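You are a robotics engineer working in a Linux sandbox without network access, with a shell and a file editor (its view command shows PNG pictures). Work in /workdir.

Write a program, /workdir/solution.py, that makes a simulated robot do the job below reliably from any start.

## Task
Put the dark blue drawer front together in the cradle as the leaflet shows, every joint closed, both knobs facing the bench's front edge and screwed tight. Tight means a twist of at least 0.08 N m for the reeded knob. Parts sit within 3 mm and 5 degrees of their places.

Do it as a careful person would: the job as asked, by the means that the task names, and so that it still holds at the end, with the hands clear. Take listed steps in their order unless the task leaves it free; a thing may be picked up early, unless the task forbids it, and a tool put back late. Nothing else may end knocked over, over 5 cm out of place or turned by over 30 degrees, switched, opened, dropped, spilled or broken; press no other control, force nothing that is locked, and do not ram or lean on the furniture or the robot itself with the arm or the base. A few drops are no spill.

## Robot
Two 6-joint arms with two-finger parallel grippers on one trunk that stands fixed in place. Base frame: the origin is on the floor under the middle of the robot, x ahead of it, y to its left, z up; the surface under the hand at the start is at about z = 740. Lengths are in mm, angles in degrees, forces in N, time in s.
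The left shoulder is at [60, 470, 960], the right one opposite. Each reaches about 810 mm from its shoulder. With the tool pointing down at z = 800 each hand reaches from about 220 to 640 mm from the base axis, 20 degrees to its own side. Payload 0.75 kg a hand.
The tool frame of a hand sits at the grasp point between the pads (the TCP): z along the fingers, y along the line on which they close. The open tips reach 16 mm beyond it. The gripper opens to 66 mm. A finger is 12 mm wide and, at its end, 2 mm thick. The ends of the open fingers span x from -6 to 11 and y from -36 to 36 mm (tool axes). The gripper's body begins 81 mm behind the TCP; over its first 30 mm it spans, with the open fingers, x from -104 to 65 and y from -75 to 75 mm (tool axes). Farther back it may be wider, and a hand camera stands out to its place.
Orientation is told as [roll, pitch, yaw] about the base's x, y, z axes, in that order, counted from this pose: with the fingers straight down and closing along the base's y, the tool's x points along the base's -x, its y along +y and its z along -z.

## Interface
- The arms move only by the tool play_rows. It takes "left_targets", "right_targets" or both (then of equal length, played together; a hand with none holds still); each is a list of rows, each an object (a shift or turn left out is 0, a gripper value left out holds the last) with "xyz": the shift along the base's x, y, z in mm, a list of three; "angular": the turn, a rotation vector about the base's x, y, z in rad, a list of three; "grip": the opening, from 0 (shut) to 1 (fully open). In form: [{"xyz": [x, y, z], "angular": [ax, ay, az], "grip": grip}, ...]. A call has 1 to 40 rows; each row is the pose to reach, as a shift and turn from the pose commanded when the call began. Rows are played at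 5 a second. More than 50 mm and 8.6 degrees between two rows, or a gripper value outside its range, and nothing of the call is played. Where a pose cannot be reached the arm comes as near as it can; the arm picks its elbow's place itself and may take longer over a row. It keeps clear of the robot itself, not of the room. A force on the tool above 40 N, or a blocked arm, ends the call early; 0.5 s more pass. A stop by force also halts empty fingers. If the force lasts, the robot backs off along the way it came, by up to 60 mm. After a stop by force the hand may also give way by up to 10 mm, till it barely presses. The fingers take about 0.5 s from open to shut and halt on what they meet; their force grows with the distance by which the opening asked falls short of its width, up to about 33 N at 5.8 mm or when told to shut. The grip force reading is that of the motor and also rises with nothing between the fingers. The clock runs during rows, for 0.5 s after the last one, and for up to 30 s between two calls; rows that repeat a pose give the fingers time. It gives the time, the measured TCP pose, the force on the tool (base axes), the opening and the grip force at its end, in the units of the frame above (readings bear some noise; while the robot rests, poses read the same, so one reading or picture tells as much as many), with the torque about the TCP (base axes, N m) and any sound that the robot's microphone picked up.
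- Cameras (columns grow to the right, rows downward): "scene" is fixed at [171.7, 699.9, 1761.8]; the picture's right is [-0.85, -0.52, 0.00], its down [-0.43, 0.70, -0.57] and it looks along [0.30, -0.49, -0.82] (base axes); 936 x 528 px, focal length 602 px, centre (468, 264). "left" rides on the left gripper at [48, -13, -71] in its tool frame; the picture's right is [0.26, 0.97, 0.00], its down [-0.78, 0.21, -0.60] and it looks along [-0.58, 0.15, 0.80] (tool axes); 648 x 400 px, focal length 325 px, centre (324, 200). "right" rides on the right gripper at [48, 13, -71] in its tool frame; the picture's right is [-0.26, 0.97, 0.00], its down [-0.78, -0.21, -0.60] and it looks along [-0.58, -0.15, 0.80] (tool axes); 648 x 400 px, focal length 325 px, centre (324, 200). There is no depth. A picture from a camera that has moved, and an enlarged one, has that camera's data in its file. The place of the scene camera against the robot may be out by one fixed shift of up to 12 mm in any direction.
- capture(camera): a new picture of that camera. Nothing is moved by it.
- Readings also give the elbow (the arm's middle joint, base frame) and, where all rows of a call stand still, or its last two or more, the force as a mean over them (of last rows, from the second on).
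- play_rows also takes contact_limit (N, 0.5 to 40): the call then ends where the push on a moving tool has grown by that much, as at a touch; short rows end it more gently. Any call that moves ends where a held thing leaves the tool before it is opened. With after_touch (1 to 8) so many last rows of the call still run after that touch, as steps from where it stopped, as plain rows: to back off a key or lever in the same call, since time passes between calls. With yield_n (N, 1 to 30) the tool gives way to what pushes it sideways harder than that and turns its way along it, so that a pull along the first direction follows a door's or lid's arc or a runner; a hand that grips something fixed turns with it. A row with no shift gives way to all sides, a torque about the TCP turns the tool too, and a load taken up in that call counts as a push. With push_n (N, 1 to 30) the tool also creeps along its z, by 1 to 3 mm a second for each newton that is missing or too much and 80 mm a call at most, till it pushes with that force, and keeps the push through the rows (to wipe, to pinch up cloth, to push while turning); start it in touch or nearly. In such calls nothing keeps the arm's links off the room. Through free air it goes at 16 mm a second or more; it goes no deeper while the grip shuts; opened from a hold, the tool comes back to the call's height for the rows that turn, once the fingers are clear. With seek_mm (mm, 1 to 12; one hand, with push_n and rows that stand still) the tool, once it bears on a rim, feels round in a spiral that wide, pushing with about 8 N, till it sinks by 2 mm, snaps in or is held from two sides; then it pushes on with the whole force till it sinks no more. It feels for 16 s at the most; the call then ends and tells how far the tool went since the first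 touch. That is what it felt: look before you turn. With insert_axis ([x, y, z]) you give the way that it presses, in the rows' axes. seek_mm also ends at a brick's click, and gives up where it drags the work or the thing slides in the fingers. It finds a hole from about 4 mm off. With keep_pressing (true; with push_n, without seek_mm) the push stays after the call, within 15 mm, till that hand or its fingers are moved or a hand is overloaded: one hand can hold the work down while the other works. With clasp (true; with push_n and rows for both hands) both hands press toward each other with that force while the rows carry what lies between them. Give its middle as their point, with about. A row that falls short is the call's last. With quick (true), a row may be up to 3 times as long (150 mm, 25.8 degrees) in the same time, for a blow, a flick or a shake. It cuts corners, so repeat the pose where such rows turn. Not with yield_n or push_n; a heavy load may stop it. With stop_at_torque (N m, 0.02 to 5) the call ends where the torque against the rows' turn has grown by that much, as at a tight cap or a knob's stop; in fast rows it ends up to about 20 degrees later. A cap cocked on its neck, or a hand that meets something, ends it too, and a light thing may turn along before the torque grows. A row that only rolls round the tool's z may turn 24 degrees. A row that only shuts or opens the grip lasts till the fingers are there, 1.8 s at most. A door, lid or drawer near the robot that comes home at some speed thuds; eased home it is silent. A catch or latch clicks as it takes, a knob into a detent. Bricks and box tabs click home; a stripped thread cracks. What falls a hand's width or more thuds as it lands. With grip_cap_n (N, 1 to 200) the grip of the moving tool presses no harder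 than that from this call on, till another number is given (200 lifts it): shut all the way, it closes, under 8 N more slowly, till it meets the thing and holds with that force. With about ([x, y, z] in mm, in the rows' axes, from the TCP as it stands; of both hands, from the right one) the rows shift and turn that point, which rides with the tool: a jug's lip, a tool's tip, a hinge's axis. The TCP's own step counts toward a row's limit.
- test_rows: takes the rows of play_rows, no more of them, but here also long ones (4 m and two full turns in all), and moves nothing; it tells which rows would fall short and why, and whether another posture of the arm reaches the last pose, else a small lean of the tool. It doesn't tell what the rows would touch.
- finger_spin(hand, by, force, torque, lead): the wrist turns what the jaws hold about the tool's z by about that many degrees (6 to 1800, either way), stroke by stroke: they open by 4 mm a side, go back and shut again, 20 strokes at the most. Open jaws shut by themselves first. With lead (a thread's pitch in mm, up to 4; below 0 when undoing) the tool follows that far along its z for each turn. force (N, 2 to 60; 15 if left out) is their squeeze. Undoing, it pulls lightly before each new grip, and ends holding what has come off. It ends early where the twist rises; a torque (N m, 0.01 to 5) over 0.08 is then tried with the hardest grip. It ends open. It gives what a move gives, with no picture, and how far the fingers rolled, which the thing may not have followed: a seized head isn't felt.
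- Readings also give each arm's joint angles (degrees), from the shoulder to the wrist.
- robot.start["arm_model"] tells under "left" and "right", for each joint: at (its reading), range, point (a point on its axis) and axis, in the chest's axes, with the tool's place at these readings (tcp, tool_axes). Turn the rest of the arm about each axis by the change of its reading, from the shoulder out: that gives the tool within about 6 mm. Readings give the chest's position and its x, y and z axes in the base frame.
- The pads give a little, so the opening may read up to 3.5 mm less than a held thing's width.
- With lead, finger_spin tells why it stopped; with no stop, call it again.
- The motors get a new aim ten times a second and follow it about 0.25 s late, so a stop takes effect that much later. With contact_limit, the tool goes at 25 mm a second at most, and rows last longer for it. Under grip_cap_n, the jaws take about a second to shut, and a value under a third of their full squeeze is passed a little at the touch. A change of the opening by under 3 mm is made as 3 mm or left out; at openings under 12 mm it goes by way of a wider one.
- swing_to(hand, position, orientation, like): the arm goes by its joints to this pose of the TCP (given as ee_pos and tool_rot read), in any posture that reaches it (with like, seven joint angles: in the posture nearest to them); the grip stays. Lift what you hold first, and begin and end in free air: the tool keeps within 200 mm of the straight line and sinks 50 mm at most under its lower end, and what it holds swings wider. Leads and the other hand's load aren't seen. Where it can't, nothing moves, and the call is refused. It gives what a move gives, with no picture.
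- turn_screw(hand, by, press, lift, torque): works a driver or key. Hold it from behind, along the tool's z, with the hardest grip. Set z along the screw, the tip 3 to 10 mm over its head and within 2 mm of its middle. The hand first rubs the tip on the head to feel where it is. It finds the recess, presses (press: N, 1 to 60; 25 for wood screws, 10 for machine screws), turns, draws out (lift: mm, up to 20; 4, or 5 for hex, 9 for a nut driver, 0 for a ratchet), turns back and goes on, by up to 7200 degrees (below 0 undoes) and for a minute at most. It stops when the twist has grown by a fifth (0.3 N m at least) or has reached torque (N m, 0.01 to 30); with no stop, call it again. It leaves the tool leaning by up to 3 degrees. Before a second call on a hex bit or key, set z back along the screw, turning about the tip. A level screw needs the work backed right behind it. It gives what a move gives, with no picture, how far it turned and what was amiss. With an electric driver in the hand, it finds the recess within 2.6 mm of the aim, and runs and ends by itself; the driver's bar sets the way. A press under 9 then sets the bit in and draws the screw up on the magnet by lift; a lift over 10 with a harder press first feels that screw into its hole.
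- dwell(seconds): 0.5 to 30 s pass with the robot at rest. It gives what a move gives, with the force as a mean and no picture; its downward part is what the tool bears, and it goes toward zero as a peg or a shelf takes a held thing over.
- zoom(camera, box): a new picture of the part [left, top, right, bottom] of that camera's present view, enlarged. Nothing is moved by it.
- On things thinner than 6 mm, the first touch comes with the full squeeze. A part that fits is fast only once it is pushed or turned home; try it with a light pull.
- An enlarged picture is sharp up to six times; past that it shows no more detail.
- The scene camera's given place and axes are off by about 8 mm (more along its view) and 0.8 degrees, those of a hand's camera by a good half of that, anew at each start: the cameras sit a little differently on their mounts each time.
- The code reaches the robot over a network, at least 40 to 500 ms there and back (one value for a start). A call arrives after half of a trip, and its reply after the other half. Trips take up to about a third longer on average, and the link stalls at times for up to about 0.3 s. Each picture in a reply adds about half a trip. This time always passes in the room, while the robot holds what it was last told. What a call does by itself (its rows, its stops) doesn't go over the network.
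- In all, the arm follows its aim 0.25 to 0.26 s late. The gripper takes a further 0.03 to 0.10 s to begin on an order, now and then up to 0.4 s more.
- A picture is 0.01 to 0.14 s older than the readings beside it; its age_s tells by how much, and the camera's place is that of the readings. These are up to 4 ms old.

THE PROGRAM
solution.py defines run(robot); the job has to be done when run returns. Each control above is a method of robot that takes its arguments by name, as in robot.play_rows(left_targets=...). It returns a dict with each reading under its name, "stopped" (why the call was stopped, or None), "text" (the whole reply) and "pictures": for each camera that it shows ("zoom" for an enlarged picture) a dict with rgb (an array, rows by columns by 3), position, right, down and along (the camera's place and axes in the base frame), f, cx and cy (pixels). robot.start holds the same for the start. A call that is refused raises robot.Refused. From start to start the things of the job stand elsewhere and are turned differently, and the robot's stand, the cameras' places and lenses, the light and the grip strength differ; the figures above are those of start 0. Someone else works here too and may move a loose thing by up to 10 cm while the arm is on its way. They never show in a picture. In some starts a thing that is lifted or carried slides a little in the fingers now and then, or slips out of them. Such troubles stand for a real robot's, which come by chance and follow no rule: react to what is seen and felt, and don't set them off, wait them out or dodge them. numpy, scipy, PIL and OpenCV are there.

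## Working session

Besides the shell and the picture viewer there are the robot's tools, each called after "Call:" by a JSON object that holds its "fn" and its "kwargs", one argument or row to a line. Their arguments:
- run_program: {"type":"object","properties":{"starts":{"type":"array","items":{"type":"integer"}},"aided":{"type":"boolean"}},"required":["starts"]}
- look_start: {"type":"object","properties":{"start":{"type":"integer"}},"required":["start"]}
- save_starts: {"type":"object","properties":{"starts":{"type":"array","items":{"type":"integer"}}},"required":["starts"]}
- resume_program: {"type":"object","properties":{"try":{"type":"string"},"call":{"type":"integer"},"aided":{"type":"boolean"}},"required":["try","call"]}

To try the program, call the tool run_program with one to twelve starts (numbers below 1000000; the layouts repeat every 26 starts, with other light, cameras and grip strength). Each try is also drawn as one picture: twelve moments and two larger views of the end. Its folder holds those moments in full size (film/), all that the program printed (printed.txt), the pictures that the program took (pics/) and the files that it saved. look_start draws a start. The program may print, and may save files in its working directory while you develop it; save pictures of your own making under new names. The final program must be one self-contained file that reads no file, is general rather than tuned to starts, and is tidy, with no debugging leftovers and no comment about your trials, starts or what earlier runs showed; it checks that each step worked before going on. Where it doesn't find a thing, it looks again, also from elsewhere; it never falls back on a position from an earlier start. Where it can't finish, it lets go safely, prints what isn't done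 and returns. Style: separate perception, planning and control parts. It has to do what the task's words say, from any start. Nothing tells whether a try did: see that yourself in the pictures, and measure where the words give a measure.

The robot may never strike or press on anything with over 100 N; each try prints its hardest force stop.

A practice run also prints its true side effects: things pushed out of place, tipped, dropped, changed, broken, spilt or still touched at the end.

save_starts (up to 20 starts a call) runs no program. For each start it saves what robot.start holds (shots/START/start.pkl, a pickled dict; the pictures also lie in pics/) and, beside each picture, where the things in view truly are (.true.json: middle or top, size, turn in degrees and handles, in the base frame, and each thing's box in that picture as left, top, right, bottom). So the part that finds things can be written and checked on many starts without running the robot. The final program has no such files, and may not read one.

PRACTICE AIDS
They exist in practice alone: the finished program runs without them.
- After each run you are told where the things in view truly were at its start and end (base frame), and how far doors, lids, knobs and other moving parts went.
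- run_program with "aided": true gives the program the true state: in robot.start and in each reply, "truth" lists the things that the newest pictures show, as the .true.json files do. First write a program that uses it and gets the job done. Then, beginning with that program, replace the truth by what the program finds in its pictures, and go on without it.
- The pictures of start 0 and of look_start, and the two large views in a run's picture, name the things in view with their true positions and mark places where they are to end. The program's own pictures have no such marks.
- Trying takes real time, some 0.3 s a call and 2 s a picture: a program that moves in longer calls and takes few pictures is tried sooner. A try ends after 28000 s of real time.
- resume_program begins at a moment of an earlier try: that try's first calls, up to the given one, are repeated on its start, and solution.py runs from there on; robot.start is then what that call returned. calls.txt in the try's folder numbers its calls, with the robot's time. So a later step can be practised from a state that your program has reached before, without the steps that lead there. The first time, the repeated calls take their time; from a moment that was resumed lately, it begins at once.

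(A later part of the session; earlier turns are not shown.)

```bash
cd /workdir && awk -F'[][ ]' '$2>=336 && $2<=592' runs/028_start54/log.txt | cut -c1-215
```

```text
[336 476] checkpoint
[336 476] PICK panel 31 left w5 at[-21.  -0.  -6.] z[1.  0.  0.3] x[-0.3  0.   1. ] cost 0.2 q [-9. 41. 76.  7. 76. 21.] left panel
[339 485]     look panel 31 d0.6/0.3 0/0 54/55   ERR [-4.   0.4  0.2]
[341 487]     look panel 31 d0.5/0.5 0/0 63/63   ERR [-3.7  0.4  0.7]
[345 493]     look panel 31 d0.6/0.2 0/0 53/54   ERR [-4.6 -0.1  0.4]
[345 493]   held w5 at[-21.  -0.  -6.] z[1.  0.  0.3] x[-0.3  0.   1. ] width 3.6
[345 493] INSERT left panel left cost 0.1 q [ 64.  25.  92. -88.  61. 114.]
[347 501]     look panel 31 d3.9/3.8 0/0 47/52 54/54   ERR [-1.4  0.3 -0.2]
[351 509]     look panel 31 d0.3/0.6 61/70 131/132   ERR [-0.1  2.3  0.2]
[351 509]     lift 140.1..140.6 aside 1.3 [ -0.2   1.1 140.3] rot [-0.2 -0.1  0.7] lean -0.2 F [1. 0. 2.]
[354 511]     look panel 31 d0.1/0.2 63/72 140/140   ERR [ 0.8  2.2 -0.5]
[354 511]     lift 132.6..132.8 aside 1.2 [ -0.6   1.  132.7] rot [ 0.1 -0.3  0.3] lean -0.3 F [ 1. -3.  4.]
[358 514]     look panel 31 d0.8/0.2 62/71 137/139   ERR [ 0.6  2.4 -0. ]
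[358 514]     lift 133.7..134.6 aside 0.5 [  0.    0.1 134.1] rot [-0.4  0.2  0.2] lean -0.3 F [ 0.  1. -6.]
[358 514]   STEP left panel 129 [0. 0. 0.]
[359 516]     lift 125.9..126.4 aside 0.8 [ -0.    0.8 126.1] rot [-0.2 -0.3  0.1] lean -0.3 F [ 2. -1.  4.]
[361 516]     look panel 31 d0.9/3.3 63/72 141/141   ERR [ 0.6  2.5 -0.1]
[361 516]     lift 121.2..129.1 aside 2.5 [ -1.2   1.3 125.1] rot [-3.5 -0.7 -0.6] lean 0.2 F [ 2. -1.  4.]
[365 520]     look panel 31 d0.1/1.7 63/73 140/140   ERR [ 0.9  3.1 -0.2]
[365 520]     lift 130.7..135.1 aside 3.0 [  1.6  -0.1 132.9] rot [-1.9  0.7  1.1] lean -0.3 F [ 2. -7. -6.]
[368 524]     settle [ 1.7 -0.3  0.7] [-0.4 -0.5  1.6] [0.5 0.8 1. ] [ 0.4 -0.4  0.2] F [-4. 13.  1.]
[370 524]     look panel 31 d0.1/0.1 62/71 141/141   ERR [0.7 2.8 0.3]
[370 524]     lift 132.1..132.8 aside 0.9 [  0.1  -0.4 132.4] rot [-0.3  0.1  0.4] lean -0.2 F [-4. 13.  1.]
[370 524]   STEP left panel 129 [0. 0. 0.]
[371 526]     lift 123.8..124.4 aside 1.5 [ -0.   -1.2 124.1] rot [-0.3 -0.1 -0. ] lean -0.2 F [-0. -3.  3.]
[373 526]     look panel 31 d0.4/5.4 65/74 135/140 134/139 62/145   ERR [0.8 2.4 0. ]
[373 526]     lift 116.9..129.8 aside 7.1 [  0.3  -0.9 123. ] rot [-5.6  1.2  0.1] lean -0.2 F [-0. -3.  3.]
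[375 526]     look panel 31 d0.0/0.4 63/71 123/123   ERR [-0.8  0.8 -0.2]
[378 537]     look panel 31 d0.1/3.5 177/202 123/128   ERR [-1.  -0.2 -0.8]
[382 540]     look panel 31 d0.1/1.9 180/194 125/127   ERR [-1.5 -0.3 -0.4]
[382 540]     lift 130.9..134.8 aside 1.3 [ -0.7   0.5 132.8] rot [-1.7 -0.7  0.2] lean 0.3 F [-3.  6. -4.]
[386 544]     look panel 31 d0.1/0.1 179/190 123/125   ERR [-1.4 -0.3 -0.4]
[386 544]     lift 132.7..132.7 aside 0.6 [ -0.1  -0.5 132.7] rot [ 0.  -0.1 -0.2] lean 0.7 F [  4. -13.  -6.]
[386 544]   STEP left panel 129 [0. 0. 0.]
[387 546]     lift 124.6..125.3 aside 0.5 [  0.    0.2 124.9] rot [-0.3 -0.3 -0.1] lean 0.7 F [ 3. -3.  3.]
[389 546]     look panel 31 d0.1/0.1 179/191 125/127   ERR [-1.6 -0.7 -0.3]
[389 546]     lift 124.5..125.0 aside 0.4 [ -0.3   0.1 124.8] rot [-0.2 -0.4 -0.2] lean 0.8 F [ 3. -3.  3.]
[393 551]     settle [-0.2  0.2 12.1] [-0.  -0.3  1.6] [ 0.7 -0.1  0.6] [-1.2 -0.3 -1.4] [-0.4 -0.3 -0.6] F [-2.  1. -7.]
[395 551]     look panel 31 d0.1/0.1 170/181 121/122   ERR [-1.5  0.1 -0.7]
[395 551]     lift 112.2..112.6 aside 0.5 [ -0.2  -0.1 112.4] rot [0.1 0.3 0.1] lean 0.9 F [-2.  1. -7.]
[395 551]   STEP left panel 109 [0. 0. 0.]
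[396 554]     lift 105.0..105.4 aside 1.0 [  0.5   0.2 105.2] rot [-0.2 -0.3  0.1] lean 0.9 F [ 2. -2.  4.]
[398 554]     look panel 31 d0.1/0.1 174/184 115/118   ERR [-1.3 -0.6 -0.1]
[398 554]     lift 104.8..105.2 aside 0.3 [ -0.2   0.2 105. ] rot [-0.1 -0.5 -0. ] lean 1.0 F [ 2. -2.  4.]
[398 554]   PUSH left panel 5
[398 554]     lift 104.8..105.2 aside 0.3 [ -0.2   0.2 105. ] rot [-0.1 -0.5 -0. ] lean 1.0 F [ 2. -2.  4.]
[399 556]     lift 88.1..88.3 aside 0.8 [ 0.1  0.7 88.2] rot [-0.1 -0.2  0.1] lean 1.0 F [-2.  5.  3.]
[400 558]     lift 72.5..73.2 aside 1.0 [ 0.4  0.8 72.8] rot [-0.3 -0.3  0.1] lean 1.0 F [ 1. -2.  2.]
[401 560]     lift 58.3..59.4 aside 0.8 [ 0.3  0.2 58.9] rot [-0.4 -0.4  0.1] lean 1.0 F [-2.  6.  2.]
[402 561]     lift 43.7..44.0 aside 1.1 [ 0.6  0.3 43.9] rot [-0.1 -0.4  0.1] lean 1.0 F [-5. 10.  3.]
[403 563]     lift 28.2..29.0 aside 0.9 [ 0.4  0.1 28.6] rot [-0.3 -0.2  0.2] lean 1.0 F [-4. 11.  4.]
[404 564]     lift 14.1..15.4 aside 2.8 [ 0.9 -1.9 14.7] rot [-0.5 -0.4 -0.1] lean 1.0 F [-2.  5.  4.]
[405 566]     lift -6.7..-3.9 aside 4.9 [-1.8  3.3 -5.3] rot [-1.2  1.3  1.1] lean 1.0 F [ 3. -9.  7.]
[407 566]     look panel 31 d2.7/91.6 231/261 33/44 34/46 41/44   ERR [ 0.6 -1.2 -1.3]
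[407 566]     lift -8.9..121.3 aside 125.8 [ 2.2  1.3 -3.2] rot [90.4  1.9 -1.9] lean -1.6 F [ 3. -9.  7.]
[407 566]     lift -8.9..121.3 aside 125.8 [ 2.2  1.3 -3.2] rot [90.4  1.9 -1.9] lean -1.6 F [ 3. -9.  7.]
[408 572] SETBACK Setback('the panel is turned otherwise than it seemed to be') ['fill', 'deliver', 'insert', 'fit', 'enter', 'find', 'expect']
[409 573] checkpoint
[409 573] INSERT left panel left cost 1.1 q [  63.   24.  106. -114.   62. -149.]
[414 592]     look panel 31 d1.8/91.5 10/10 12/50 50/56 50/52   ERR [-2.   0.1 -2.1]
[414 592] SETBACK Setback('the panel is turned otherwise than it seemed to be') ['deliver', 'insert', 'find', 'expect']
[415 594] checkpoint
[415 594] INSERT left panel left cost 0.3 q [ 65.  27.  92. -92.  67. 105.]
[418 606]     look panel 31 d4.9/3.9 0/0 33/54 54/54   ERR [-2.  -0.2 -1.8]
[422 612]     look panel 31 d0.0/0.1 117/121 125/135 125/135   ERR [-2.2 -1.2  0.2]
[422 612]     lift 141.4..141.8 aside 5.4 [ -6.5  -0.2 141.6] rot [-0.1 -1.3 -0.2] lean -0.2 F [1. 0. 2.]
[425 614]     look panel 31 d0.1/0.1 113/121 133/142 131/142   ERR [-2.3 -0.5 -0.2]
[425 614]     lift 132.9..133.0 aside 0.6 [  0.3  -0.6 133. ] rot [ 0.  -0.1 -0. ] lean -0.3 F [-6. 11.  1.]
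[425 614]   STEP left panel 129 [0. 0. 0.]
[426 617]     lift 125.0..125.2 aside 0.5 [  0.4  -0.3 125.1] rot [0.1 0.  0.1] lean -0.3 F [ 2. -3.  3.]
[428 617]     look panel 31 d0.2/0.2 111/123 139/146   ERR [-1.5 -0.3 -0.1]
[428 617]     lift 124.9..125.1 aside 0.7 [  0.1   0.6 125. ] rot [0.1 0.  0. ] lean -0.3 F [ 2. -3.  3.]
[432 620]     look panel 31 d0.2/0.2 122/136 123/125   ERR [-1.1  0.4  0.4]
[432 620]     lift 113.2..113.9 aside 1.2 [  0.3  -0.7 113.6] rot [-0.3 -0.1 -0.2] lean -0.2 F [-5. 12.  2.]
[435 624]     settle [ 0.2 -0.6  1. ] [ 0.4  0.4 -1.5] [-0.3 -0.6 -0.5] [-0.   0.4  1. ] F [-4. 12.  2.]
[437 624]     look panel 31 d0.2/0.1 125/137 123/125   ERR [-1.6 -0.2  0.4]
[437 624]     lift 113.5..113.7 aside 0.8 [  0.1   0.7 113.6] rot [ 0.1 -0.1  0.1] lean -0.3 F [-4. 12.  2.]
[437 624]   STEP left panel 109 [0. 0. 0.]
[438 627]     lift 104.2..104.5 aside 0.6 [  0.2  -0.5 104.3] rot [ 0.1 -0.1 -0.1] lean -0.3 F [ 1. -3.  2.]
[440 627]     look panel 31 d0.0/0.1 119/129 130/130   ERR [-1.3  0.1 -0. ]
[440 627]     lift 104.0..104.3 aside 0.5 [  0.3   0.  104.2] rot [ 0.1 -0.1 -0.1] lean -0.2 F [ 1. -3.  2.]
[440 627]   PUSH left panel 5
[440 627]     lift 104.0..104.3 aside 0.5 [  0.3   0.  104.2] rot [ 0.1 -0.1 -0.1] lean -0.2 F [ 1. -3.  2.]
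[441 629]     lift 87.7..88.1 aside 0.6 [ 0.4 -0.5 87.9] rot [ 0.2  0.  -0.2] lean -0.2 F [ 2. -2.  2.]
[442 631]     lift 70.0..70.5 aside 0.9 [ 0.1  0.6 70.2] rot [ 0.2  0.  -0. ] lean -0.2 F [-0.  2.  2.]
[443 632]     lift 54.6..54.8 aside 0.4 [ 0.3 -0.3 54.7] rot [-0.1  0.2  0. ] lean -0.2 F [-4. 12.  4.]
[444 634]     lift 39.2..39.4 aside 1.0 [ 0.  -0.9 39.3] rot [-0.   0.2 -0.1] lean -0.2 F [-5. 10.  4.]
[445 636]     lift 23.2..23.4 aside 0.4 [ 0.2 -0.3 23.3] rot [-0.1  0.2 -0. ] lean -0.2 F [-4. 10.  4.]
[446 637]     lift 8.1..8.2 aside 0.5 [ 0.4 -0.5  8.1] rot [-0.   0.2 -0. ] lean -0.2 F [-3.  9.  4.]
[447 639]     lift -6.7..-4.6 aside 5.1 [-2.2  2.7 -5.7] rot [-0.8  1.5  0.9] lean -0.2 F [ 3. -8.  7.]
[449 639]     look panel 31 d4.3/86.4 106/152 4/10 5/12 8/10   ERR [-1.2 -1.2  0.6]
[449 639]     lift -11.7..118.2 aside 119.9 [-0.5  0.5 -1.5] rot [85.7  5.  -3.4] lean -2.7 F [ 3. -8.  7.]
[449 639]     lift -11.7..118.2 aside 119.9 [-0.5  0.5 -1.5] rot [85.7  5.  -3.4] lean -2.7 F [ 3. -8.  7.]
[450 645] SETBACK Setback('the panel is turned otherwise than it seemed to be') ['deliver', 'insert', 'fit', 'enter', 'find', 'expect']
[451 646] checkpoint
[451 646] LAY panel 31 [366.6 314.3 744. ] cost 0.6
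[453 655]     look panel 31 d1.1/94.6 3/4 30/52 34/57 50/51   ERR [-2.4  0.9  0.9]
[454 660]   ! play_rows stopped in row 17 (left hand): the held thing left the tool; the commanded pose is now the measured one | stops so far: 1, the hardest at 46 N stopped in row 17 (left hand): the held thing le
[454 660] SETBACK Lost("the panel isn't where it should be") ['deliver', 'move_aside', 'lay_down', 'glide', 'follow']
[455 661] checkpoint
[469 682] survey tied 8 of 8 mu13[482 -15 847] st18[ 484 -172  846] kn21[433 431 740] ra26[484 -14 774] ra28[328 -38 748] st37[482 143 847] cr41[484 -14 740] pa47[482 -94 846] pa70[371 315 742] kn74[ 546 -444  740] 
[470 688] checkpoint
[470 688] PICK panel 70 left w5 at[-21.  -0.   6.] z[ 1.   0.  -0.3] x[-0.3  0.  -1. ] cost 0.2 q [ 25.  24. 107.   2.  63.   9.] left panel
[472 693]     look panel 70 d1.3/0.3 32/33 51/51   ERR [-0.9  0.9 -1.6]
[474 695]     look panel 70 d0.7/0.2 18/19 58/59   ERR [-0.9  0.8 -1.6]
[478 700]     look panel 70 d1.6/0.2 37/41 52/53   ERR [-1.9  0.7 -1.9]
[478 700]   held w5 at[-21.   0.   7.] z[ 1.   0.  -0.3] x[-0.3 -0.  -1. ] width 3.6
[478 700] INSERT left panel left cost 0.1 q [ 64.  25.  92. -90.  62. 115.]
[480 708]     look panel 70 d0.1/0.2 0/0 53/54   ERR [-6.8 -4.9  0.7]
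[484 716]     look panel 70 d0.8/1.2 62/67 79/81   ERR [-4.7 -3.6 -0.7]
[484 716]     lift 137.3..137.8 aside 2.2 [  0.4   1.3 137.5] rot [ 0.2 -0.3  0.9] lean -1.0 F [-1.  0.  2.]
[487 720]     settle [0.2 0.9 4.9] [ 1.  -0.5 -1. ] [ 0.3  0.3 -1.9] [0.1 0.3 0. ] F [-0.  2. -8.]
[489 720]     look panel 70 d0.2/0.0 62/67 82/84   ERR [-4.6 -3.6 -0.4]
[489 720]     lift 133.5..134.1 aside 0.6 [  0.1   0.1 133.8] rot [-0.2 -0.3  0.1] lean -0.9 F [-0.  2. -8.]
[489 720]   STEP left panel 129 [0. 0. 0.]
[490 723]     lift 124.1..124.3 aside 0.4 [ -0.2  -0.2 124.2] rot [-0.1 -0.2 -0.3] lean -0.9 F [ 0. -3.  3.]
[492 723]     look panel 70 d0.1/0.7 53/57 81/86   ERR [-4.7 -4.1  0.8]
[492 723]     lift 123.3..124.7 aside 1.0 [  0.3  -0.4 124. ] rot [ 0.6 -0.  -0.5] lean -0.9 F [ 0. -3.  3.]
[496 726]     look panel 70 d0.4/0.1 61/66 70/73   ERR [-5.3 -4.9  1.3]
[496 726]     lift 112.5..112.6 aside 0.3 [ -0.2  -0.2 112.5] rot [ 0. -0.  0.] lean -1.0 F [-5. 11.  2.]
[496 726]   STEP left panel 109 [0. 0. 0.]
[497 728]     lift 104.3..104.4 aside 0.3 [ -0.3  -0.2 104.4] rot [-0.  -0.1 -0. ] lean -1.0 F [ 1. -2.  4.]
[499 728]     look panel 70 d0.4/0.7 60/66 64/67   ERR [-4.4 -4.9  0.6]
[499 728]     lift 103.1..104.6 aside 1.3 [ -0.9  -0.3 103.8] rot [ 0.7 -0.   0.3] lean -0.8 F [ 1. -2.  4.]
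[499 728]   PUSH left panel 5
[499 728]     lift 103.1..104.6 aside 1.3 [ -0.9  -0.3 103.8] rot [ 0.7 -0.   0.3] lean -0.8 F [ 1. -2.  4.]
[500 731]     lift 89.6..89.7 aside 0.6 [-0.1 -0.6 89.7] rot [ 0.  -0.2 -0.2] lean -0.8 F [ 0. -4.  3.]
[501 733]     lift 74.5..74.8 aside 0.6 [-0.5 -0.3 74.7] rot [-0.1 -0.2 -0.3] lean -0.8 F [0. 2. 2.]
[502 734]     lift 60.7..61.0 aside 1.8 [ 0.2 -1.5 60.9] rot [-0.1 -0.4 -0.2] lean -0.8 F [-6. 10.  3.]
[503 736]     lift 46.7..47.4 aside 1.2 [-0.3 -0.9 47. ] rot [-0.3 -0.4 -0.3] lean -0.8 F [-0. -3.  4.]
[504 738]     lift 33.4..34.1 aside 2.6 [ 0.7 -2.  33.8] rot [-0.3 -0.3 -0.3] lean -0.8 F [-5.  9.  4.]
[505 739]     lift 20.2..20.4 aside 2.6 [ 1.3 -1.6 20.3] rot [ 0.  -0.4 -0.3] lean -0.8 F [-6.  8.  4.]
[506 741]     lift 7.3..8.0 aside 2.7 [ 0.1 -2.3  7.7] rot [-0.3 -0.3 -0.3] lean -0.8 F [-4.  9.  5.]
[507 742]     lift -4.2..-1.3 aside 7.2 [-4.2 -3.2 -2.8] rot [-1.2  1.3 -0.1] lean -0.8 F [ 2. -8.  7.]
[509 742]     look panel 70 d4.4/91.7 50/57 4/9 6/7 7/9   ERR [-3.3 -2.6 -7. ]
[509 742]     lift -12.7..117.5 aside 123.8 [-1.6 -1.5 -7.7] rot [91.  -1.2 -3. ] lean -2.4 F [ 2. -8.  7.]
[509 742]     lift -12.7..117.5 aside 123.8 [-1.6 -1.5 -7.7] rot [91.  -1.2 -3. ] lean -2.4 F [ 2. -8.  7.]
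[510 748] SETBACK Setback('the panel is turned otherwise than it seemed to be') ['fill', 'deliver', 'insert', 'fit', 'enter', 'find', 'expect']
[511 749] checkpoint
[511 749] LAY panel 70 [529.8 302.7 744. ] cost 0.9
[514 761]     look panel 70 d4.7/89.4 37/39 27/56 50/57 54/55   ERR [-1.5  2.9 -0. ]
[515 768]   ! play_rows stopped in row 31 (left hand): the force on the tool passed its limit at 40 N (the readings are from after the stop); the commanded pose is now the measured one | stops so far: 2, the hardest
[515 768] SETBACK Setback('the arm was stopped: stopped in row 31 (left hand): the force on the tool passed its limit at 40 N (t ['deliver', 'move_aside', 'lay_down', 'glide', 'follow']
[516 770] checkpoint
[516 770] INSERT left panel left cost 0.1 q [ 64.  23.  94. -87.  59. 115.]
[519 778]     look panel 70 d0.2/0.3 0/0 53/54   ERR [-4.6 -2.4  0.3]
[523 782]     look panel 70 d0.3/0.4 78/83 84/86   ERR [-5.2 -2.3  0.3]
[523 782]     lift 141.0..142.7 aside 3.0 [ -4.4  -0.6 141.8] rot [ 0.6 -2.1 -0.6] lean -0.9 F [-4. 10.  1.]
[526 784]     look panel 70 d0.3/0.3 83/90 81/88 81/88   ERR [-5.1 -1.4  0. ]
[526 784]     lift 131.7..132.8 aside 1.0 [  0.4   1.3 132.2] rot [-0.5 -0.1  0.1] lean -0.8 F [-6. 11. -1.]
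[530 787]     look panel 70 d0.2/0.3 81/90 84/89   ERR [-4.3 -2.3  0.4]
[530 787]     lift 132.3..132.8 aside 0.4 [ -0.1   0.3 132.6] rot [-0.2  0.1 -0.1] lean -0.8 F [  8. -12.  -4.]
[530 787]   STEP left panel 129 [0. 0. 0.]
[531 789]     lift 125.0..125.2 aside 1.9 [ -1.6  -0.6 125.1] rot [ 0.1  0.  -0.2] lean -0.8 F [ 1. -0.  3.]
[533 789]     look panel 70 d0.2/2.4 91/94 80/85   ERR [-4.6 -2.4 -0.5]
[533 789]     lift 122.0..127.4 aside 2.4 [ -0.9  -0.8 124.6] rot [ 2.3  0.3 -0.5] lean -0.9 F [ 1. -0.  3.]
[536 793]     settle [-0.7 -0.9 -7.7] [-1.4 -0.1  0.3] [-1.2 -0.4  0.6] [-0.5 -0.3  0.2] F [-6. 11.  0.]
[538 793]     look panel 70 d0.0/1.6 73/92 89/95   ERR [-4.1 -1.7  1. ]
[538 793]     lift 131.7..134.6 aside 1.7 [ -1.   -0.  133.2] rot [ 1.3 -0.2  0.3] lean -0.7 F [-6. 11.  0.]
[541 795]     look panel 70 d0.1/0.1 75/94 87/93   ERR [-4.9 -1.7  0.3]
[541 795]     lift 132.1..132.8 aside 1.2 [  0.1   0.9 132.5] rot [0.3 0.2 0.1] lean -0.8 F [  5. -13.  -4.]
[545 800]     settle [0.1 0.8 0. ] [-0.4 -0.8 -1.7] [ 0.8  0.1 -0.5] [0.9 0.7 0.6] [ 0.3 -0.5  0.2] F [-5. 12. -0.]
[547 800]     look panel 70 d0.0/0.2 74/93 90/95   ERR [-4.4 -0.5  0.7]
[547 800]     lift 132.6..133.0 aside 0.9 [  0.4   0.1 132.8] rot [ 0.2 -0.1  0.3] lean -0.7 F [-5. 12. -0.]
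[547 800]   STEP left panel 129 [0. 0. 0.]
[548 803]     lift 125.1..125.2 aside 0.8 [ -0.3  -0.7 125.2] rot [-0.  0. -0.] lean -0.7 F [ 0. -4.  3.]
[550 803]     look panel 70 d0.0/0.1 81/98 89/92   ERR [-4.1 -1.1  0.7]
[550 803]     lift 124.8..125.0 aside 0.7 [ -0.3  -0.5 124.9] rot [0.1 0.2 0. ] lean -0.9 F [ 0. -4.  3.]
[554 806]     look panel 70 d0.0/0.1 92/97 67/69   ERR [-3.6 -1.2  1.1]
[554 806]     lift 112.1..112.4 aside 1.0 [  0.3   0.4 112.3] rot [-0.1 -0.2 -0.4] lean -0.9 F [ 0. -2.  3.]
[557 810]     settle [ 0.3  0.5 -0.3] [-0.9 -1.3  0.1] [ 0.7 -0.6  0.9] [0.1 0.4 0.3] F [ 2. -2.  3.]
[559 810]     look panel 70 d0.1/0.1 86/97 65/69   ERR [-3.8 -1.2  0.8]
[559 810]     lift 112.9..113.1 aside 0.4 [  0.    0.4 113. ] rot [-0.1 -0.1 -0.1] lean -0.9 F [ 2. -2.  3.]
[559 810]   STEP left panel 109 [0. 0. 0.]
[560 812]     lift 104.5..104.6 aside 0.6 [  0.2  -0.4 104.6] rot [-0.1  0.  -0.1] lean -0.9 F [ 2. -3.  3.]
[562 812]     look panel 70 d0.0/0.1 86/89 62/65   ERR [-3.4 -0.6  0.6]
[562 812]     lift 104.7..104.8 aside 0.9 [  0.3  -0.1 104.8] rot [ 0.1 -0.2 -0.4] lean -0.8 F [ 2. -3.  3.]
[562 812]   PUSH left panel 5
[562 812]     lift 104.7..104.8 aside 0.9 [  0.3  -0.1 104.8] rot [ 0.1 -0.2 -0.4] lean -0.8 F [ 2. -3.  3.]
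[563 815]     lift 87.8..87.9 aside 0.6 [-0.4 -0.1 87.9] rot [ 0.  -0.2 -0.4] lean -0.8 F [ 2. -2.  3.]
[564 816]     lift 71.7..71.9 aside 0.8 [-0.6 -0.  71.8] rot [ 0.1 -0.1 -0.3] lean -0.8 F [ 2. -3.  3.]
[565 818]     lift 55.7..56.1 aside 1.4 [-0.4 -1.1 55.9] rot [-0.2 -0.4 -0.4] lean -0.8 F [-3.  6.  2.]
[566 820]     lift 39.8..39.9 aside 0.5 [-0.1 -0.4 39.8] rot [-0.  -0.3 -0.1] lean -0.8 F [-5. 10.  3.]
[567 821]     lift 24.8..25.4 aside 0.4 [-0.5 -0.2 25.1] rot [ 0.2 -0.3 -0.2] lean -0.8 F [-5.  9.  4.]
[568 823]     lift 10.3..11.0 aside 0.5 [-0.6 -0.3 10.7] rot [ 0.3 -0.1 -0.1] lean -0.8 F [-7. 10.  4.]
[569 824]     lift -5.6..-3.9 aside 5.7 [-4.  -0.  -4.8] rot [-0.7  1.3  0.3] lean -0.8 F [ 2. -6.  9.]
[571 824]     look panel 70 d0.6/1.1 32/35 3/8   ERR [-3.6 -0.6 -3.2]
[571 824]     lift -5.7..-4.0 aside 5.4 [-1.   0.7 -5. ] rot [0.5 3.7 0.4] lean -2.8 F [ 2. -6.  9.]
[576 830]     look panel 70 d1.4/0.9 72/76 15/22 15/22   ERR [-2.  -0.2 -0. ]
[576 830]     lift -1.2..-0.5 aside 2.1 [-0.1  1.3 -0.9] rot [ 0.3  0.5 -0.6] lean -0.8 F 
[577 832] checkpoint
[591 858] survey tied 8 of 8 mu13[483 -12 847] st18[ 484 -170  847] kn21[436 434 739] ra26[485 -12 774] ra28[329 -35 748] st37[484 146 848] cr41[485 -12 740] pa47[484 -92 846] pa70[484  68 846] kn74[ 547 -442  739] 
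[592 863] checkpoint
[592 863] PICK rail 28 left w45 at[ -8. -35.  -0.] z[0.9 0.3 0. ] x[-0.3  0.9  0. ] cost 3.4 q [ 56.  36.  89.  17.  39. 132.] top rail
```

```bash
cd /workdir && awk -F'[][ ]' '$2>=87 && $2<=262' runs/028_start52/log.txt | cut -c1-235; cat dev/b_parts.py | sed -n 1,128p
```

```text
[87 169] checkpoint
[87 169] PICK upright 44 left w45 at[-11.   0.  -1.] z[0.9 0.  0.5] x[ 0.5  0.  -0.9] cost 0.6 q [  -4.   10.  141.   45.   39. -129.] left stile
[90 181]     look upright 44 d0.6/0.3 93/141 41/41   ERR [ -0.8 -43.    1.3]
[92 183]     look upright 44 d0.2/0.1 66/108 51/57 54/57   ERR [ -1.1 -42.8   1.4]
[96 188]     look upright 44 d0.7/0.6 67/119 51/57 51/57   ERR [ -1.2 -42.2   1.2]
[96 188]   held w45 at[-10.   0.  -1.] z[ 0.9 -0.   0.4] x[ 0.4 -0.  -0.9] width 44.1
[96 188] INSERT left stile left cost 0.2 q [  38.   12.  133. -119.   39.  -34.]
[98 197]     look upright 44 d0.1/0.3 54/128 49/60 50/61   ERR [  0.4 -43.9   1. ]
[102 203]     look upright 44 d0.3/0.2 176/298 0/30 3/19 3/30 1/13 3/20 3/9 8/15 2/16 61/126 60/126 66/121 60/128 35/142 23/132 13/86 18/145  GONE ['upright 51'] ERR [  0.8 -42.2   0.6]
[102 203]     lift 29.2..29.4 aside 3.7 [-0.8  3.1 29.3] rot [ 0.4 -0.1  0.1] lean 1.7 F [-1.  1.  5.]
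[105 206]     look upright 44 d0.1/0.1 172/261 61/132 62/133 54/125 66/132 22/104 19/134 22/91 28/153   ERR [  1.  -41.8   0.1]
[105 206]     lift 22.7..22.9 aside 0.6 [ 0.4 -0.4 22.8] rot [0.1 0.6 0.3] lean 1.2 F [-5.  5.  5.]
[105 206]   STEP left stile 20.0 [0. 0. 0.]
[106 209]     lift 15.8..15.9 aside 1.2 [ 0.4 -0.7 15.9] rot [-0.2 -0.2 -0.1] lean 1.2 F [ 1. -2.  4.]
[108 209]     look upright 44 d0.2/0.2 172/257 53/113 56/112 57/113 57/114 34/130 19/137 28/112 15/135   ERR [  0.7 -42.9   0.1]
[108 209]     lift 15.8..15.8 aside 0.6 [ 0.5 -0.5 15.8] rot [-0.   0.2 -0.1] lean 0.9 F [ 1. -2.  4.]
[112 215]     settle [ 0.6 -0.5  2.3] [-0.1 -1.6  0.7] [ 0.6  1.  -0.3] [0.6 0.  1.5] [-0.6  0.4 -2. ] F [-5.  5.  4.]
[114 215]     look upright 44 d0.1/0.2 178/256 54/109 54/109 37/107 54/108 28/133 17/123 26/114 13/146   ERR [  0.8 -42.2  -0.1]
[114 215]     lift 11.4..11.6 aside 0.3 [ 0.7  0.2 11.5] rot [-0.   0.8  0.1] lean 0.1 F [-5.  5.  4.]
[114 215]   STEP left stile 10.0 [0. 0. 0.]
[115 218]     lift 4.5..4.6 aside 1.2 [-0.9 -0.1  4.6] rot [ 0.1  0.2 -0.1] lean 0.1 F [1. 0. 6.]
[117 218]     look upright 44 d0.1/0.1 175/263 52/100 52/99 30/106 46/99 7/120 15/124 29/118 12/152   ERR [  0.1 -42.6  -0.1]
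[117 218]     lift 4.4..4.7 aside 1.1 [ 0.7 -0.2  4.5] rot [ 0.2  1.4 -0.1] lean -1.2 F [1. 0. 6.]
[117 218]   PUSH left stile 5
[117 218]     lift 4.4..4.7 aside 1.1 [ 0.7 -0.2  4.5] rot [ 0.2  1.4 -0.1] lean -1.2 F [1. 0. 6.]
[118 220]     lift 0.4..0.5 aside 0.5 [-0.2  0.1  0.5] rot [-0.   0.2  0.4] lean -1.2 F [ 3. -2. 13.]
[120 220]     look upright 44 d0.2/0.3 185/261 53/92 55/95 29/95 55/92 20/81 19/110 25/85 12/133   ERR [  0.5 -42.5   0.8]
[120 220]     lift 0.4..0.6 aside 0.8 [ 0.3 -0.   0.5] rot [-0.1  0.8  0.3] lean -1.5 F [ 3. -2. 13.]
[125 227]     look upright 44 d0.0/0.0 158/273 1/58 4/64 0/47 4/59 2/59 3/55 2/65 3/58 LOST  ERR [ 82.  -23.5  96.4]
[125 227] SETBACK Lost("the upright isn't where it should be") ['fill', 'deliver', 'insert', 'fit', 'find', 'expect']
[126 229] checkpoint
[141 257] survey tied 7 of 8 ra12[308 126 750] pa21[ 391 -330  744] pa24[567  15 750] cr30[471 114 740] kn34[ 458 -114  740] st44[466 271 845] ra190[471 115 774] mu227[412 406 750] kn368[323 767 750] ['upright'] 43s
[151 300] survey tied 12 of 14 ra12[308 126 749] pa21[ 390 -330  743] pa24[566  14 750] cr30[471 114 740] kn34[ 458 -115  739] st44[466 270 844] ra190[471 114 774] mu227[412 407 750] kn368[324 769 750] ['upright'] 58s
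[161 348] survey tied 17 of 20 ra12[306 129 748] pa21[ 390 -327  742] pa24[565  19 750] cr30[468 118 740] kn34[ 457 -111  739] st44[463 274 843] ra190[469 118 774] kn1127[549 417 767] ['upright'] 62s
[161 348] SETBACK Setback('not found: upright') ['take_stock', 'survey']
[162 381] checkpoint
[176 398] survey tied 6 of 8 ra12[308 121 749] pa21[ 389 -335  742] pa24[566   9 751] cr30[471 109 740] kn34[ 458 -120  739] ra190[471 109 774] kn1127[553 408 767] mu1236[410 443 750] mu1242[387 290 750] mu1329[514 656 763] [] 20s
[178 424]     look upright 1329 d10.2/0.8 0/0 32/61 53/64   ERR [ 4.1 -2.5 12.7]
[180 429]     look upright 1236 d9.7/2.2 13/18 2/35 37/37   ERR [3.  0.1 6.2]
[182 432]     look upright 1242 d14.7/1.9 97/203 1/44 33/42   ERR [ 6.2 -8.7  8.2]
[183 434] checkpoint
[183 434] PICK panel 24 left w5 at[-22.   6.  -2.] z[ 0.7 -0.7  0.3] x[ 0.7  0.6 -0.3] cost 9.0 q [ 33.  58.  55.  48.  41. -66.] None
[185 443]     look panel 24 d16.7/88.2 18/46 0/35 22/66 47/69 40/70 6/66 1/44 23/66 36/71 24/64   ERR [ 11.  -13.1   9.9]
[185 443] SETBACK Setback('the panel is turned otherwise than it seemed to be') ['fill', 'clear_away', 'pick', 'close_on', 'find', 'expect']
[186 445] checkpoint
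[186 445] PICK panel 24 right w5 at[-17.  -4.  10.] z[ 0.7  0.3 -0.7] x[-0.7  0.3 -0.6] cost 8.0 q [ 32.  53.  65.  54.  34. 109.] None
[188 452]     look panel 24 d15.6/91.8 37/67 43/82 40/81 64/72   ERR [ 0.1 -1.2  0.2]
[188 452] SETBACK Setback('the panel is turned otherwise than it seemed to be') ['fill', 'clear_away', 'pick', 'close_on', 'find', 'expect']
[189 454] checkpoint
[203 478] survey tied 8 of 8 ra12[314 119 749] pa21[ 399 -337  742] pa24[573   9 750] cr30[477 108 740] kn34[ 466 -121  739] ra190[478 108 774] mu1236[414 441 749] st1242[392 288 750] st1329[518 653 751] kn1424[560 410 740] [] 2s
[204 483] checkpoint
[204 483] PICK panel 24 right w5 at[-23.   5.   2.] z[ 0.8 -0.6 -0.2] x[0.6 0.7 0.3] cost 9.1 q [ 35.  57.  52.  32.  43. -46.] None
[206 489]     look panel 24 d1.3/0.4 28/45 75/76   ERR [-0.3  0.8  1.2]
[208 491]     look panel 24 d1.2/0.4 23/44 73/84 80/86 38/86   ERR [0.2 2.2 0.9]
[214 498]     look panel 24 d0.8/1.5 35/52 72/73   ERR [0.1 2.  0.8]
[214 498]   held w5 at[-24.   4.   1.] z[ 0.8 -0.6 -0.3] x[0.6 0.7 0.3] width 3.4
[214 498] LAY panel 24 [ 614.  -395.3  744. ] cost 1.4
[216 506]     look panel 24 d0.4/3.6 0/0 71/72   ERR [ 3.2  3.  -0.2]
[218 508]     look panel 24 d0.0/0.1 0/0 67/70   ERR [2.4 2.9 0.1]
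[223 515]     look panel 24 d0.4/0.3 0/0 77/77   ERR [2.8 2.2 0.5]
[224 516] checkpoint
[224 516] PICK upright 1329 left w45 at[11.  0.  1.] z[-0.9  0.  -0.5] x[-0.5  0.   0.9] cost 0.8 q [ -31.   47.   69.   23.   78. -128.] left stile
[226 526]     look upright 1329 d1.6/1.1 13/63 47/47   ERR [-6.2  1.4 -0.5]
[228 528]     look upright 1329 d0.6/0.6 41/50 55/60 57/60   ERR [-6.   1.  -0.1]
[233 535]     look upright 1329 d0.4/0.4 29/34 62/68 62/68   ERR [-5.9  2.  -1.2]
[233 535]   held w45 at[10. -0.  1.] z[-0.9  0.  -0.4] x[-0.4 -0.   0.9] width 44.1
[233 535] INSERT left stile left cost 0.3 q [  44.   15.  129. -113.   44.  -37.]
[236 546]     look upright 1329 d0.2/0.2 102/109 54/59 54/59   ERR [-2.7 -0.2 -0.2]
[240 552]     look upright 1329 d0.2/0.4 236/252 100/112 101/113   ERR [-2.4 -0.4 -0.2]
[240 552]     lift 31.1..31.2 aside 1.2 [ 0.2  0.2 31.2] rot [-0.1 -0.6 -0.7] lean -1.7 F [-3.  2.  4.]
[244 556]     look upright 1329 d0.2/0.3 229/246 108/117 108/117   ERR [-2.5 -1.  -0.4]
[244 556]     lift 24.8..25.0 aside 1.2 [ 0.  -1.3 24.9] rot [ 0.2  0.3 -0.6] lean -1.7 F [ 5. -6. -9.]
[247 558]     look upright 1329 d0.3/0.2 234/246 107/117 107/117   ERR [-3.  -0.5  0.4]
[247 558]     lift 22.7..22.8 aside 0.5 [-0.4  0.1 22.7] rot [ 0.3 -0.2 -0.2] lean -1.6 F [-2.  3.  4.]
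[247 558]   STEP left stile 20.0 [0. 0. 0.]
[248 560]     lift 15.2..15.2 aside 0.3 [ 0.2 -0.  15.2] rot [-0.   0.   0.2] lean -1.6 F [-6.  4.  5.]
[250 560]     look upright 1329 d0.1/0.1 231/238 94/103 95/103   ERR [-1.9 -0.8  0.7]
[250 560]     lift 15.9..16.1 aside 0.2 [-0.9 -0.1 16. ] rot [ 0.  -0.9  0. ] lean -0.8 F [-6.  4.  5.]
[253 564]     settle [-0.9 -0.2  2.3] [ 0.4 -0.9 -0.2] [-0.2 -0.7  0.7] [0.3 0.6 1. ] F [ 2. -2.  4.]
[255 564]     look upright 1329 d0.1/0.4 253/276 88/99 89/99   ERR [-2.5  0.1  1.2]
[255 564]     lift 14.4..14.5 aside 0.5 [ 0.2  0.7 14.5] rot [-0.2  0.2  0.2] lean -0.8 F [ 2. -2.  4.]
[255 564]   STEP left stile 10.0 [0. 0. 0.]
[256 566]     lift 5.0..5.2 aside 1.5 [-1.2  0.2  5.1] rot [0.3 0.2 0.1] lean -0.8 F [-4.  5.  5.]
[258 566]     look upright 1329 d0.2/0.2 261/282 82/93 81/93   ERR [-3.   0.4 -0.3]
[258 566]     lift 4.9..5.2 aside 0.3 [1.9 0.1 5. ] rot [0.2 1.7 0. ] lean -2.5 F [-4.  5.  5.]
[258 566]   PUSH left stile 5
[258 566]     lift 4.9..5.2 aside 0.3 [1.9 0.1 5. ] rot [0.2 1.7 0. ] lean -2.5 F [-4.  5.  5.]
[259 568]     lift 0.1..0.4 aside 0.1 [0.6 0.4 0.3] rot [-0.4  0.5  0.2] lean -2.5 F [ 5. -2. 10.]
[261 568]     look upright 1329 d0.2/0.6 258/285 73/79 73/79   ERR [-3.7  0.2  1.1]
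[261 568]     lift 0.2..0.7 aside 0.9 [2.1 0.9 0.4] rot [-0.3  2.3  0.1] lean -3.8 F [ 5. -2. 10.]

# ======================================================================================
# Models: what things look like
# ======================================================================================

PAINT, WOOD, PLY, BENCH, BRASS, STEEL, ROBOT, GREEN, UNKNOWN = range(9)


def contrast_table():
    """Weights of the relative change in brightness, warmth and green on passing from one material to another."""
    table = np.zeros((9, 9, 3))
    pairs = {(PAINT, BENCH): (0.37, 0.58, 0.1), (PAINT, PLY): (0.38, 0.71, 0.14), (PAINT, WOOD): (0.2, 1.0, 0.22),
             (PAINT, BRASS): (0.06, 0.72, 0.64), (PAINT, STEEL): (0.36, 1.23, 0.35), (PAINT, GREEN): (0.33, 0.46, 0.81),
             (PAINT, ROBOT): (0.16, 2.07, 0.37), (PAINT, UNKNOWN): (0.27, 0.84, 0.42),
             (WOOD, BENCH): (-0.08, -1.82, -1.1), (WOOD, PLY): (0.13, -2.09, 0.36), (PLY, BENCH): (-0.67, -3.47, -2.05),
             (BRASS, BENCH): (-0.04, -0.97, 0), (BRASS, PLY): (0, -1.0, 0), (STEEL, PLY): (0.4, 1.0, 0),
             (ROBOT, BENCH): (0.5, 0, 0), (ROBOT, PLY): (0.5, 0.1, 0), (ROBOT, WOOD): (0.41, 1.23, 0.27),
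             (ROBOT, BRASS): (-0.04, 1.59, -1.22), (ROBOT, UNKNOWN): (0.5, 0, 0)}
    for (a, b), weights in pairs.items():
        table[a, b], table[b, a] = weights, -np.array(weights)
    return table


CONTRAST = contrast_table()


# ======================================================================================
# Models: the parts. Their axes are those of the finished front: x to its back, y to the left, z up.
# ======================================================================================

BENCH_Z, BENCH_FRONT = 740.0, 270.0
PLATE, RAIL_HEIGHT, UPRIGHT_HEIGHT, TENON, GROOVE = 12.0, 45.0, 100.0, 20.0, 10.0
STILE_Y, PANEL_Y, STUD, THREAD, PITCH, KNOB_WIDTH = 157.5, 78.75, 12.0, 5.0, 0.8, 30.0
HALF_TURN_X, HALF_TURN_Y, HALF_TURN_Z = (pose(np.diag(2 * axis - 1)) for axis in np.eye(3))
FACE_UP, FACE_DOWN, TOPPLED = rot_y(np.pi / 2), rot_y(-np.pi / 2), rot_y(13 * DEG)


class Kind:
    """A kind of thing: its shape, its mass in kg, the turns that leave it the same and the attitudes it can rest in."""

    def __init__(self, name, solids, mass=0.0, symmetries=(), rests=(FACE_UP,)):
        self.name, self.shape, self.mass, self.rests = name, Shape(solids), mass, rests
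        self.symmetries = [np.eye(4), *symmetries]
        self.blocks = [(s.centre, np.ptp(s.points, axis=0) / 2) for s in solids]
        self.probes = np.vstack([surface_points(*block) for block in self.blocks])


def surface_points(centre, half, spacing=24):
    """Points all over a box."""
    ticks = [np.linspace(-h, h, int(2 * h / spacing) + 2) for h in half]
    grid = np.array(list(itertools.product(*ticks)))
    return centre + grid[(np.abs(grid) >= half - 1e-9).any(1)]


def upright(name, low, high, symmetries):
    """A stile or muntin whose tenons reach from y = low to high. A stile's groove is on its +y side."""
    tenons = [box((7.8, high - low, TENON + 4), (0, (low + high) / 2, s * 58), WOOD, 1.2) for s in (-1, 1)]
    body = box((20, 45, UPRIGHT_HEIGHT), material=PAINT, bevel=1.2)
    return Kind(name, [body] + tenons, 0.055, symmetries, (FACE_UP, FACE_DOWN))


def cradle_solids():
    solids = [box((80, 410, PLATE), (0, 0, PLATE / 2), PLY, 1.8)]
    for s in (-1, 1):
        solids.append(box((60.5, 19.6, 26), (0, s * 190.4, 21), WOOD, 1.8))
        solids += [box((20, 70, 26), (t * 20.5, s * 125, 21), WOOD, 1.8) for t in (-1, 1)]
    return solids


RAIL = Kind("rail", [box((20, 360, RAIL_HEIGHT), material=PAINT, bevel=1.2)], 0.17, [HALF_TURN_Z],
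            (FACE_UP, FACE_DOWN, np.eye(3), rot_x(np.pi)))
STILE = upright("stile", -15.5, 12.5, [HALF_TURN_Y])
MUNTIN = upright("muntin", -12.5, 12.5, [HALF_TURN_X, HALF_TURN_Y, HALF_TURN_Z])
PANEL = Kind("panel", [box((8, 130, 118), material=PAINT, bevel=1.1), turned([(2.5, 4), (2.5, 4 + STUD)], STEEL, 12)],
             0.075, [HALF_TURN_X])
KNOB = Kind("knob", [turned([(6.5, 14.5), (13.5, 16), (15.3, 19), (15.3, 24.8), (12.2, 28.9)], BRASS, rims=(3, 4)),
                     turned([(11, 0), (11, 3), (6.5, 5)], BRASS), turned([(6.5, 5), (6.5, 14.5)], BRASS)],
            0.04, [pose(rot_x(turn * DEG)) for turn in range(30, 360, 30)], (FACE_UP, FACE_UP, TOPPLED, FACE_DOWN))
CRADLE = Kind("cradle", cradle_solids())
SHEET, SHEET_LEAN = np.array([420.0, 297.0]), rot_y(28 * DEG)
LEAFLET = Kind("leaflet", [box((190, *(SHEET + (30, 30))), (79, 0, SHEET[1] / 2))])
BENCH_TOP = Shape([box((700, 1900, 30), (BENCH_FRONT + 365, 0, BENCH_Z - 15), BENCH),
                   box((15, 1900, 30), (BENCH_FRONT + 7.5, 0, BENCH_Z - 15), GREEN)], 0)


# ======================================================================================
# Models: the robot's body
# ======================================================================================


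def finger_shape(side):
    """A finger in tool axes, shut. Only its blade is exact."""
    def section(back, thickness):
        return [(x, side * y, 16 - back) for x in (-1.5 - 0.35 * back, 8.5 + 0.211 * back)
                for y in (0.095 * back, thickness)]

    blade = section(0, 1.26) + section(44.1, 19.43) + section(64, 25.36)
    bulge = [(16.8 + 10.65 * np.cos(a), side * y, -50.1 + 10.65 * np.sin(a))
             for a in np.arange(-90, 60, 20) * DEG for y in (6.3 - np.sin(a), 25.1)]
    bulge += [(x, side * y, -35.7) for x in (0, 19) for y in (4.9, 22.1)] + [(0, side * 25.1, -60.8)]
    return Shape([Solid(blade, ROBOT), Solid(bulge, ROBOT), box((40, 35, 28), (0, side * 24.5, -67), ROBOT)], 1)


def finger_probes(side):
    """Points on the outline of a finger."""
    return np.array([(x, side * y, 16 - back) for back in (0, 8, 18, 30, 44, 58, 70)
                     for x in (-1.5 - 0.37 * back, 3.5, 8.5 + (0.22 if back < 50 else 0.3) * back)
                     for y in (0.095 * back, min(2 + 0.41 * back, 30))])


def hand_spheres(hand):
    """Rows of centre (tool axes) and radius that cover a hand behind its fingers."""
    y = 13 * SIDE[hand]
    return np.array([(0, k * 27, -88, 24) for k in range(-2, 3)]
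                    + [(0, 0, z, 42) for z in (-125, -155, -185)]
                    + [(-84, 0, -110, 29), (-52, 0, -120, 24), (54, y, -79, 15), (34, y, -88, 11)], float)


FINGERS = {side: finger_shape(side) for side in (-1, 1)}
FINGER_PROBES = {side: finger_probes(side) for side in (-1, 1)}
HAND_SPHERES = {hand: hand_spheres(hand) for hand in SIDE}
HAND_BODY = Shape([box((46, 156, 30), (0, 0, -93), ROBOT), box((76, 96, 140), (0, 0, -165), ROBOT),
                   box((84, 52, 62), (-72, 0, -113), ROBOT), box((46, 50, 18), (44, 0, -89), ROBOT)], 0)
FOREARM_BODY = Shape([box((90, 104, 400), (0, 0, 130), ROBOT)], 0)
UPPER_ARM_BODY = Shape([box((110, 100, 400), (-30, 0, 140), ROBOT)], 0)
PLATFORM = (np.array([-80, 0, 415.0]), np.array([255, 700, 415.0]))
ROBOT_BASE = Shape([box(2 * PLATFORM[1], PLATFORM[0], ROBOT)]
                   + [box((170, 170, 180), shoulder(hand) - 50 * EZ, ROBOT) for hand in SIDE], 0)
```

```bash
cd /workdir && awk -F'[][ ]' '$2<=90' runs/028_start52/log.txt | cut -c1-260; ls runs/028_start52/look00*.jpg | head -40
```

```text
[11 13] survey tied 8 of 8 ra12[307 125 749] ra16[391 124 763] pa21[ 391 -331  743] pa24[566  15 750] cr30[471 114 740] kn34[ 458 -115  740] mu44[318 366 751] mu51[410 405 750] kn67[554 373 740] mu154[494 368 749] [] 29s
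[13 48]     look upright 44 d0.3/0.4 77/126 5/26 8/28 0/9 5/20 9/31 0/23 10/32 3/13 48/53 51/55  GONE ['rail 16'] ERR [ -1.9 -18.    1. ]
[15 52]     look rail 12 d0.3/0.7 52/108 84/92 66/69   ERR [-2.6 22.2 -0.4]
[16 53] checkpoint
[30 78] survey tied 8 of 8 ra12[308 125 750] pa21[ 390 -331  743] pa24[566  14 750] cr30[471 113 740] kn34[ 457 -116  740] st44[318 366 752] mu51[410 405 750] kn67[556 373 739] st154[495 368 750] ra190[391 123 762] [] 11s
[31 92] checkpoint
[31 92] PICK upright 154 left w45 at[-8.  0.  4.] z[1. 0. 0.] x[ 0.  0. -1.] cost 6.0 q [ 11.  31.  96.  -1.  52. -77.] None
[33 97]     look upright 154 d1.5/0.3 110/172 57/57   ERR [  0.4 -17.1  -0.3]
[35 99]     look upright 154 d0.6/0.1 102/148 65/65   ERR [  0.6 -16.6  -0.2]
[41 106]     look upright 154 d0.2/0.7 116/143 59/61   ERR [  0.8 -16.    0.2]
[41 106]   held w45 at[-8.  0.  4.] z[ 1.  0. -0.] x[-0. -0. -1.] width 44.1
[41 106] LAY upright 154 [517.3 617.  750. ] cost 0.7
[43 110]     look upright 154 d0.1/0.0 11/21 71/71   ERR [  0.8 -15.8   0.2]
[45 113]     look upright 154 d0.0/0.0 0/0 71/71   ERR [ -0.2 -16.8  -0.6]
[50 119]     look upright 154 d0.7/0.9 30/46 63/63   ERR [  0.3 -16.6  -0.6]
[51 121] checkpoint
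[51 121] PICK rail 190 left w20 at[ 0.  4. 12.] z[ 0.  0. -1.] x[ 0. -1.  0.] cost 0.2 q [ 45.  32.  91.  -1.  56. 137.] bottom rail
[54 130]     look rail 190 d0.8/0.7 90/103 60/85 43/43   ERR [-1.4 24.4 -0.2]
[56 132]     look rail 190 d0.5/0.2 67/78 48/55 48/48   ERR [-1.8 24.2 -0.3]
[62 140]     look rail 190 d0.0/0.3 68/87 32/32   ERR [-0.9 24.6 -0.1]
[62 140]   held w20 at[-0.  3. 12.] z[ 0. -0. -1.] x[ 0. -1.  0.] width 19.3
[62 140] INSERT bottom rail left cost 0.1 q [ 39.  42.  67.  -0.  71. 129.]
[64 143]     look rail 190 d0.3/1.0 60/62 37/39   ERR [ 0.4 24.3  0.1]
[68 150]     look rail 190 d0.7/2.1 219/251 76/92 78/96   ERR [ 0.9 25.  -0.1]
[68 150]     lift 30.8..38.0 aside 2.7 [ 1.9 -0.6 34.4] rot [ 1.1  1.6 -0.4] lean 0.0 F [-8.  5.  1.]
[72 153]     look rail 190 d0.7/0.3 216/245 62/82 62/87   ERR [ 1.  25.8 -0.4]
[72 153]     lift 25.4..26.8 aside 0.5 [-0.3  0.2 26.1] rot [-0.2 -0.4  0.1] lean 0.0 F [ 13. -12.  -5.]
[72 153]   STEP bottom rail 22 [0. 0. 0.]
[73 155]     lift 19.1..19.8 aside 1.3 [ 0.5  0.8 19.5] rot [-0.1 -0.2  0.2] lean 0.0 F [-12.   8.   2.]
[74 156]     lift 18.3..18.4 aside 1.0 [-0.   1.  18.4] rot [-0.  -0.2 -0. ] lean 0.0 F [ 1. -3.  5.]
[76 156]     look rail 190 d0.4/0.6 197/226 88/96 69/88   ERR [ 1.5 25.7  0.1]
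[76 156]     lift 15.9..19.4 aside 1.5 [-0.   1.2 17.6] rot [ 0.5 -0.5  0.1] lean 0.0 F [ 1. -3.  5.]
[76 156]   PUSH bottom rail 5
[76 156]     lift 15.9..19.4 aside 1.5 [-0.   1.2 17.6] rot [ 0.5 -0.5  0.1] lean 0.0 F [ 1. -3.  5.]
[77 159]     lift 5.1..5.8 aside 1.2 [-0.2 -1.1  5.5] rot [-0.1 -0.1 -0.1] lean 0.0 F [-8.  6.  6.]
[78 160]     lift -1.3..0.5 aside 1.6 [-0.9  0.8 -0.4] rot [ 0.3 -0.  -0.1] lean 0.0 F [-2.  0.  6.]
[80 160]     look rail 190 d0.3/0.6 190/216 93/96   ERR [ 1.  25.2 -0.8]
[80 160]     lift -0.6..0.0 aside 1.0 [-0.5  0.8 -0.3] rot [-0.1 -0.4  0.1] lean 0.0 F [-2.  0.  6.]
[86 167]     look rail 190 d1.0/1.7 225/276 122/131   ERR [ 1.6 26.3 -0.1]
[86 167]     lift -1.5..0.3 aside 1.2 [-0.   0.8 -0.6] rot [-0.2  1.7  0.1] lean 0.0 F 
[87 169] checkpoint
[87 169] PICK upright 44 left w45 at[-11.   0.  -1.] z[0.9 0.  0.5] x[ 0.5  0.  -0.9] cost 0.6 q [  -4.   10.  141.   45.   39. -129.] left stile
[90 181]     look upright 44 d0.6/0.3 93/141 41/41   ERR [ -0.8 -43.    1.3]
runs/028_start52/look0013.jpg
runs/028_start52/look0015.jpg
runs/028_start52/look0033.jpg
runs/028_start52/look0035.jpg
runs/028_start52/look0041.jpg
runs/028_start52/look0043.jpg
runs/028_start52/look0045.jpg
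runs/028_start52/look0050.jpg
runs/028_start52/look0054.jpg
runs/028_start52/look0056.jpg
runs/028_start52/look0062.jpg
runs/028_start52/look0064.jpg
runs/028_start52/look0068.jpg
runs/028_start52/look0072.jpg
runs/028_start52/look0076.jpg
runs/028_start52/look0080.jpg
runs/028_start52/look0086.jpg
runs/028_start52/look0090.jpg
runs/028_start52/look0092.jpg
runs/028_start52/look0096.jpg
runs/028_start52/look0098.jpg
```

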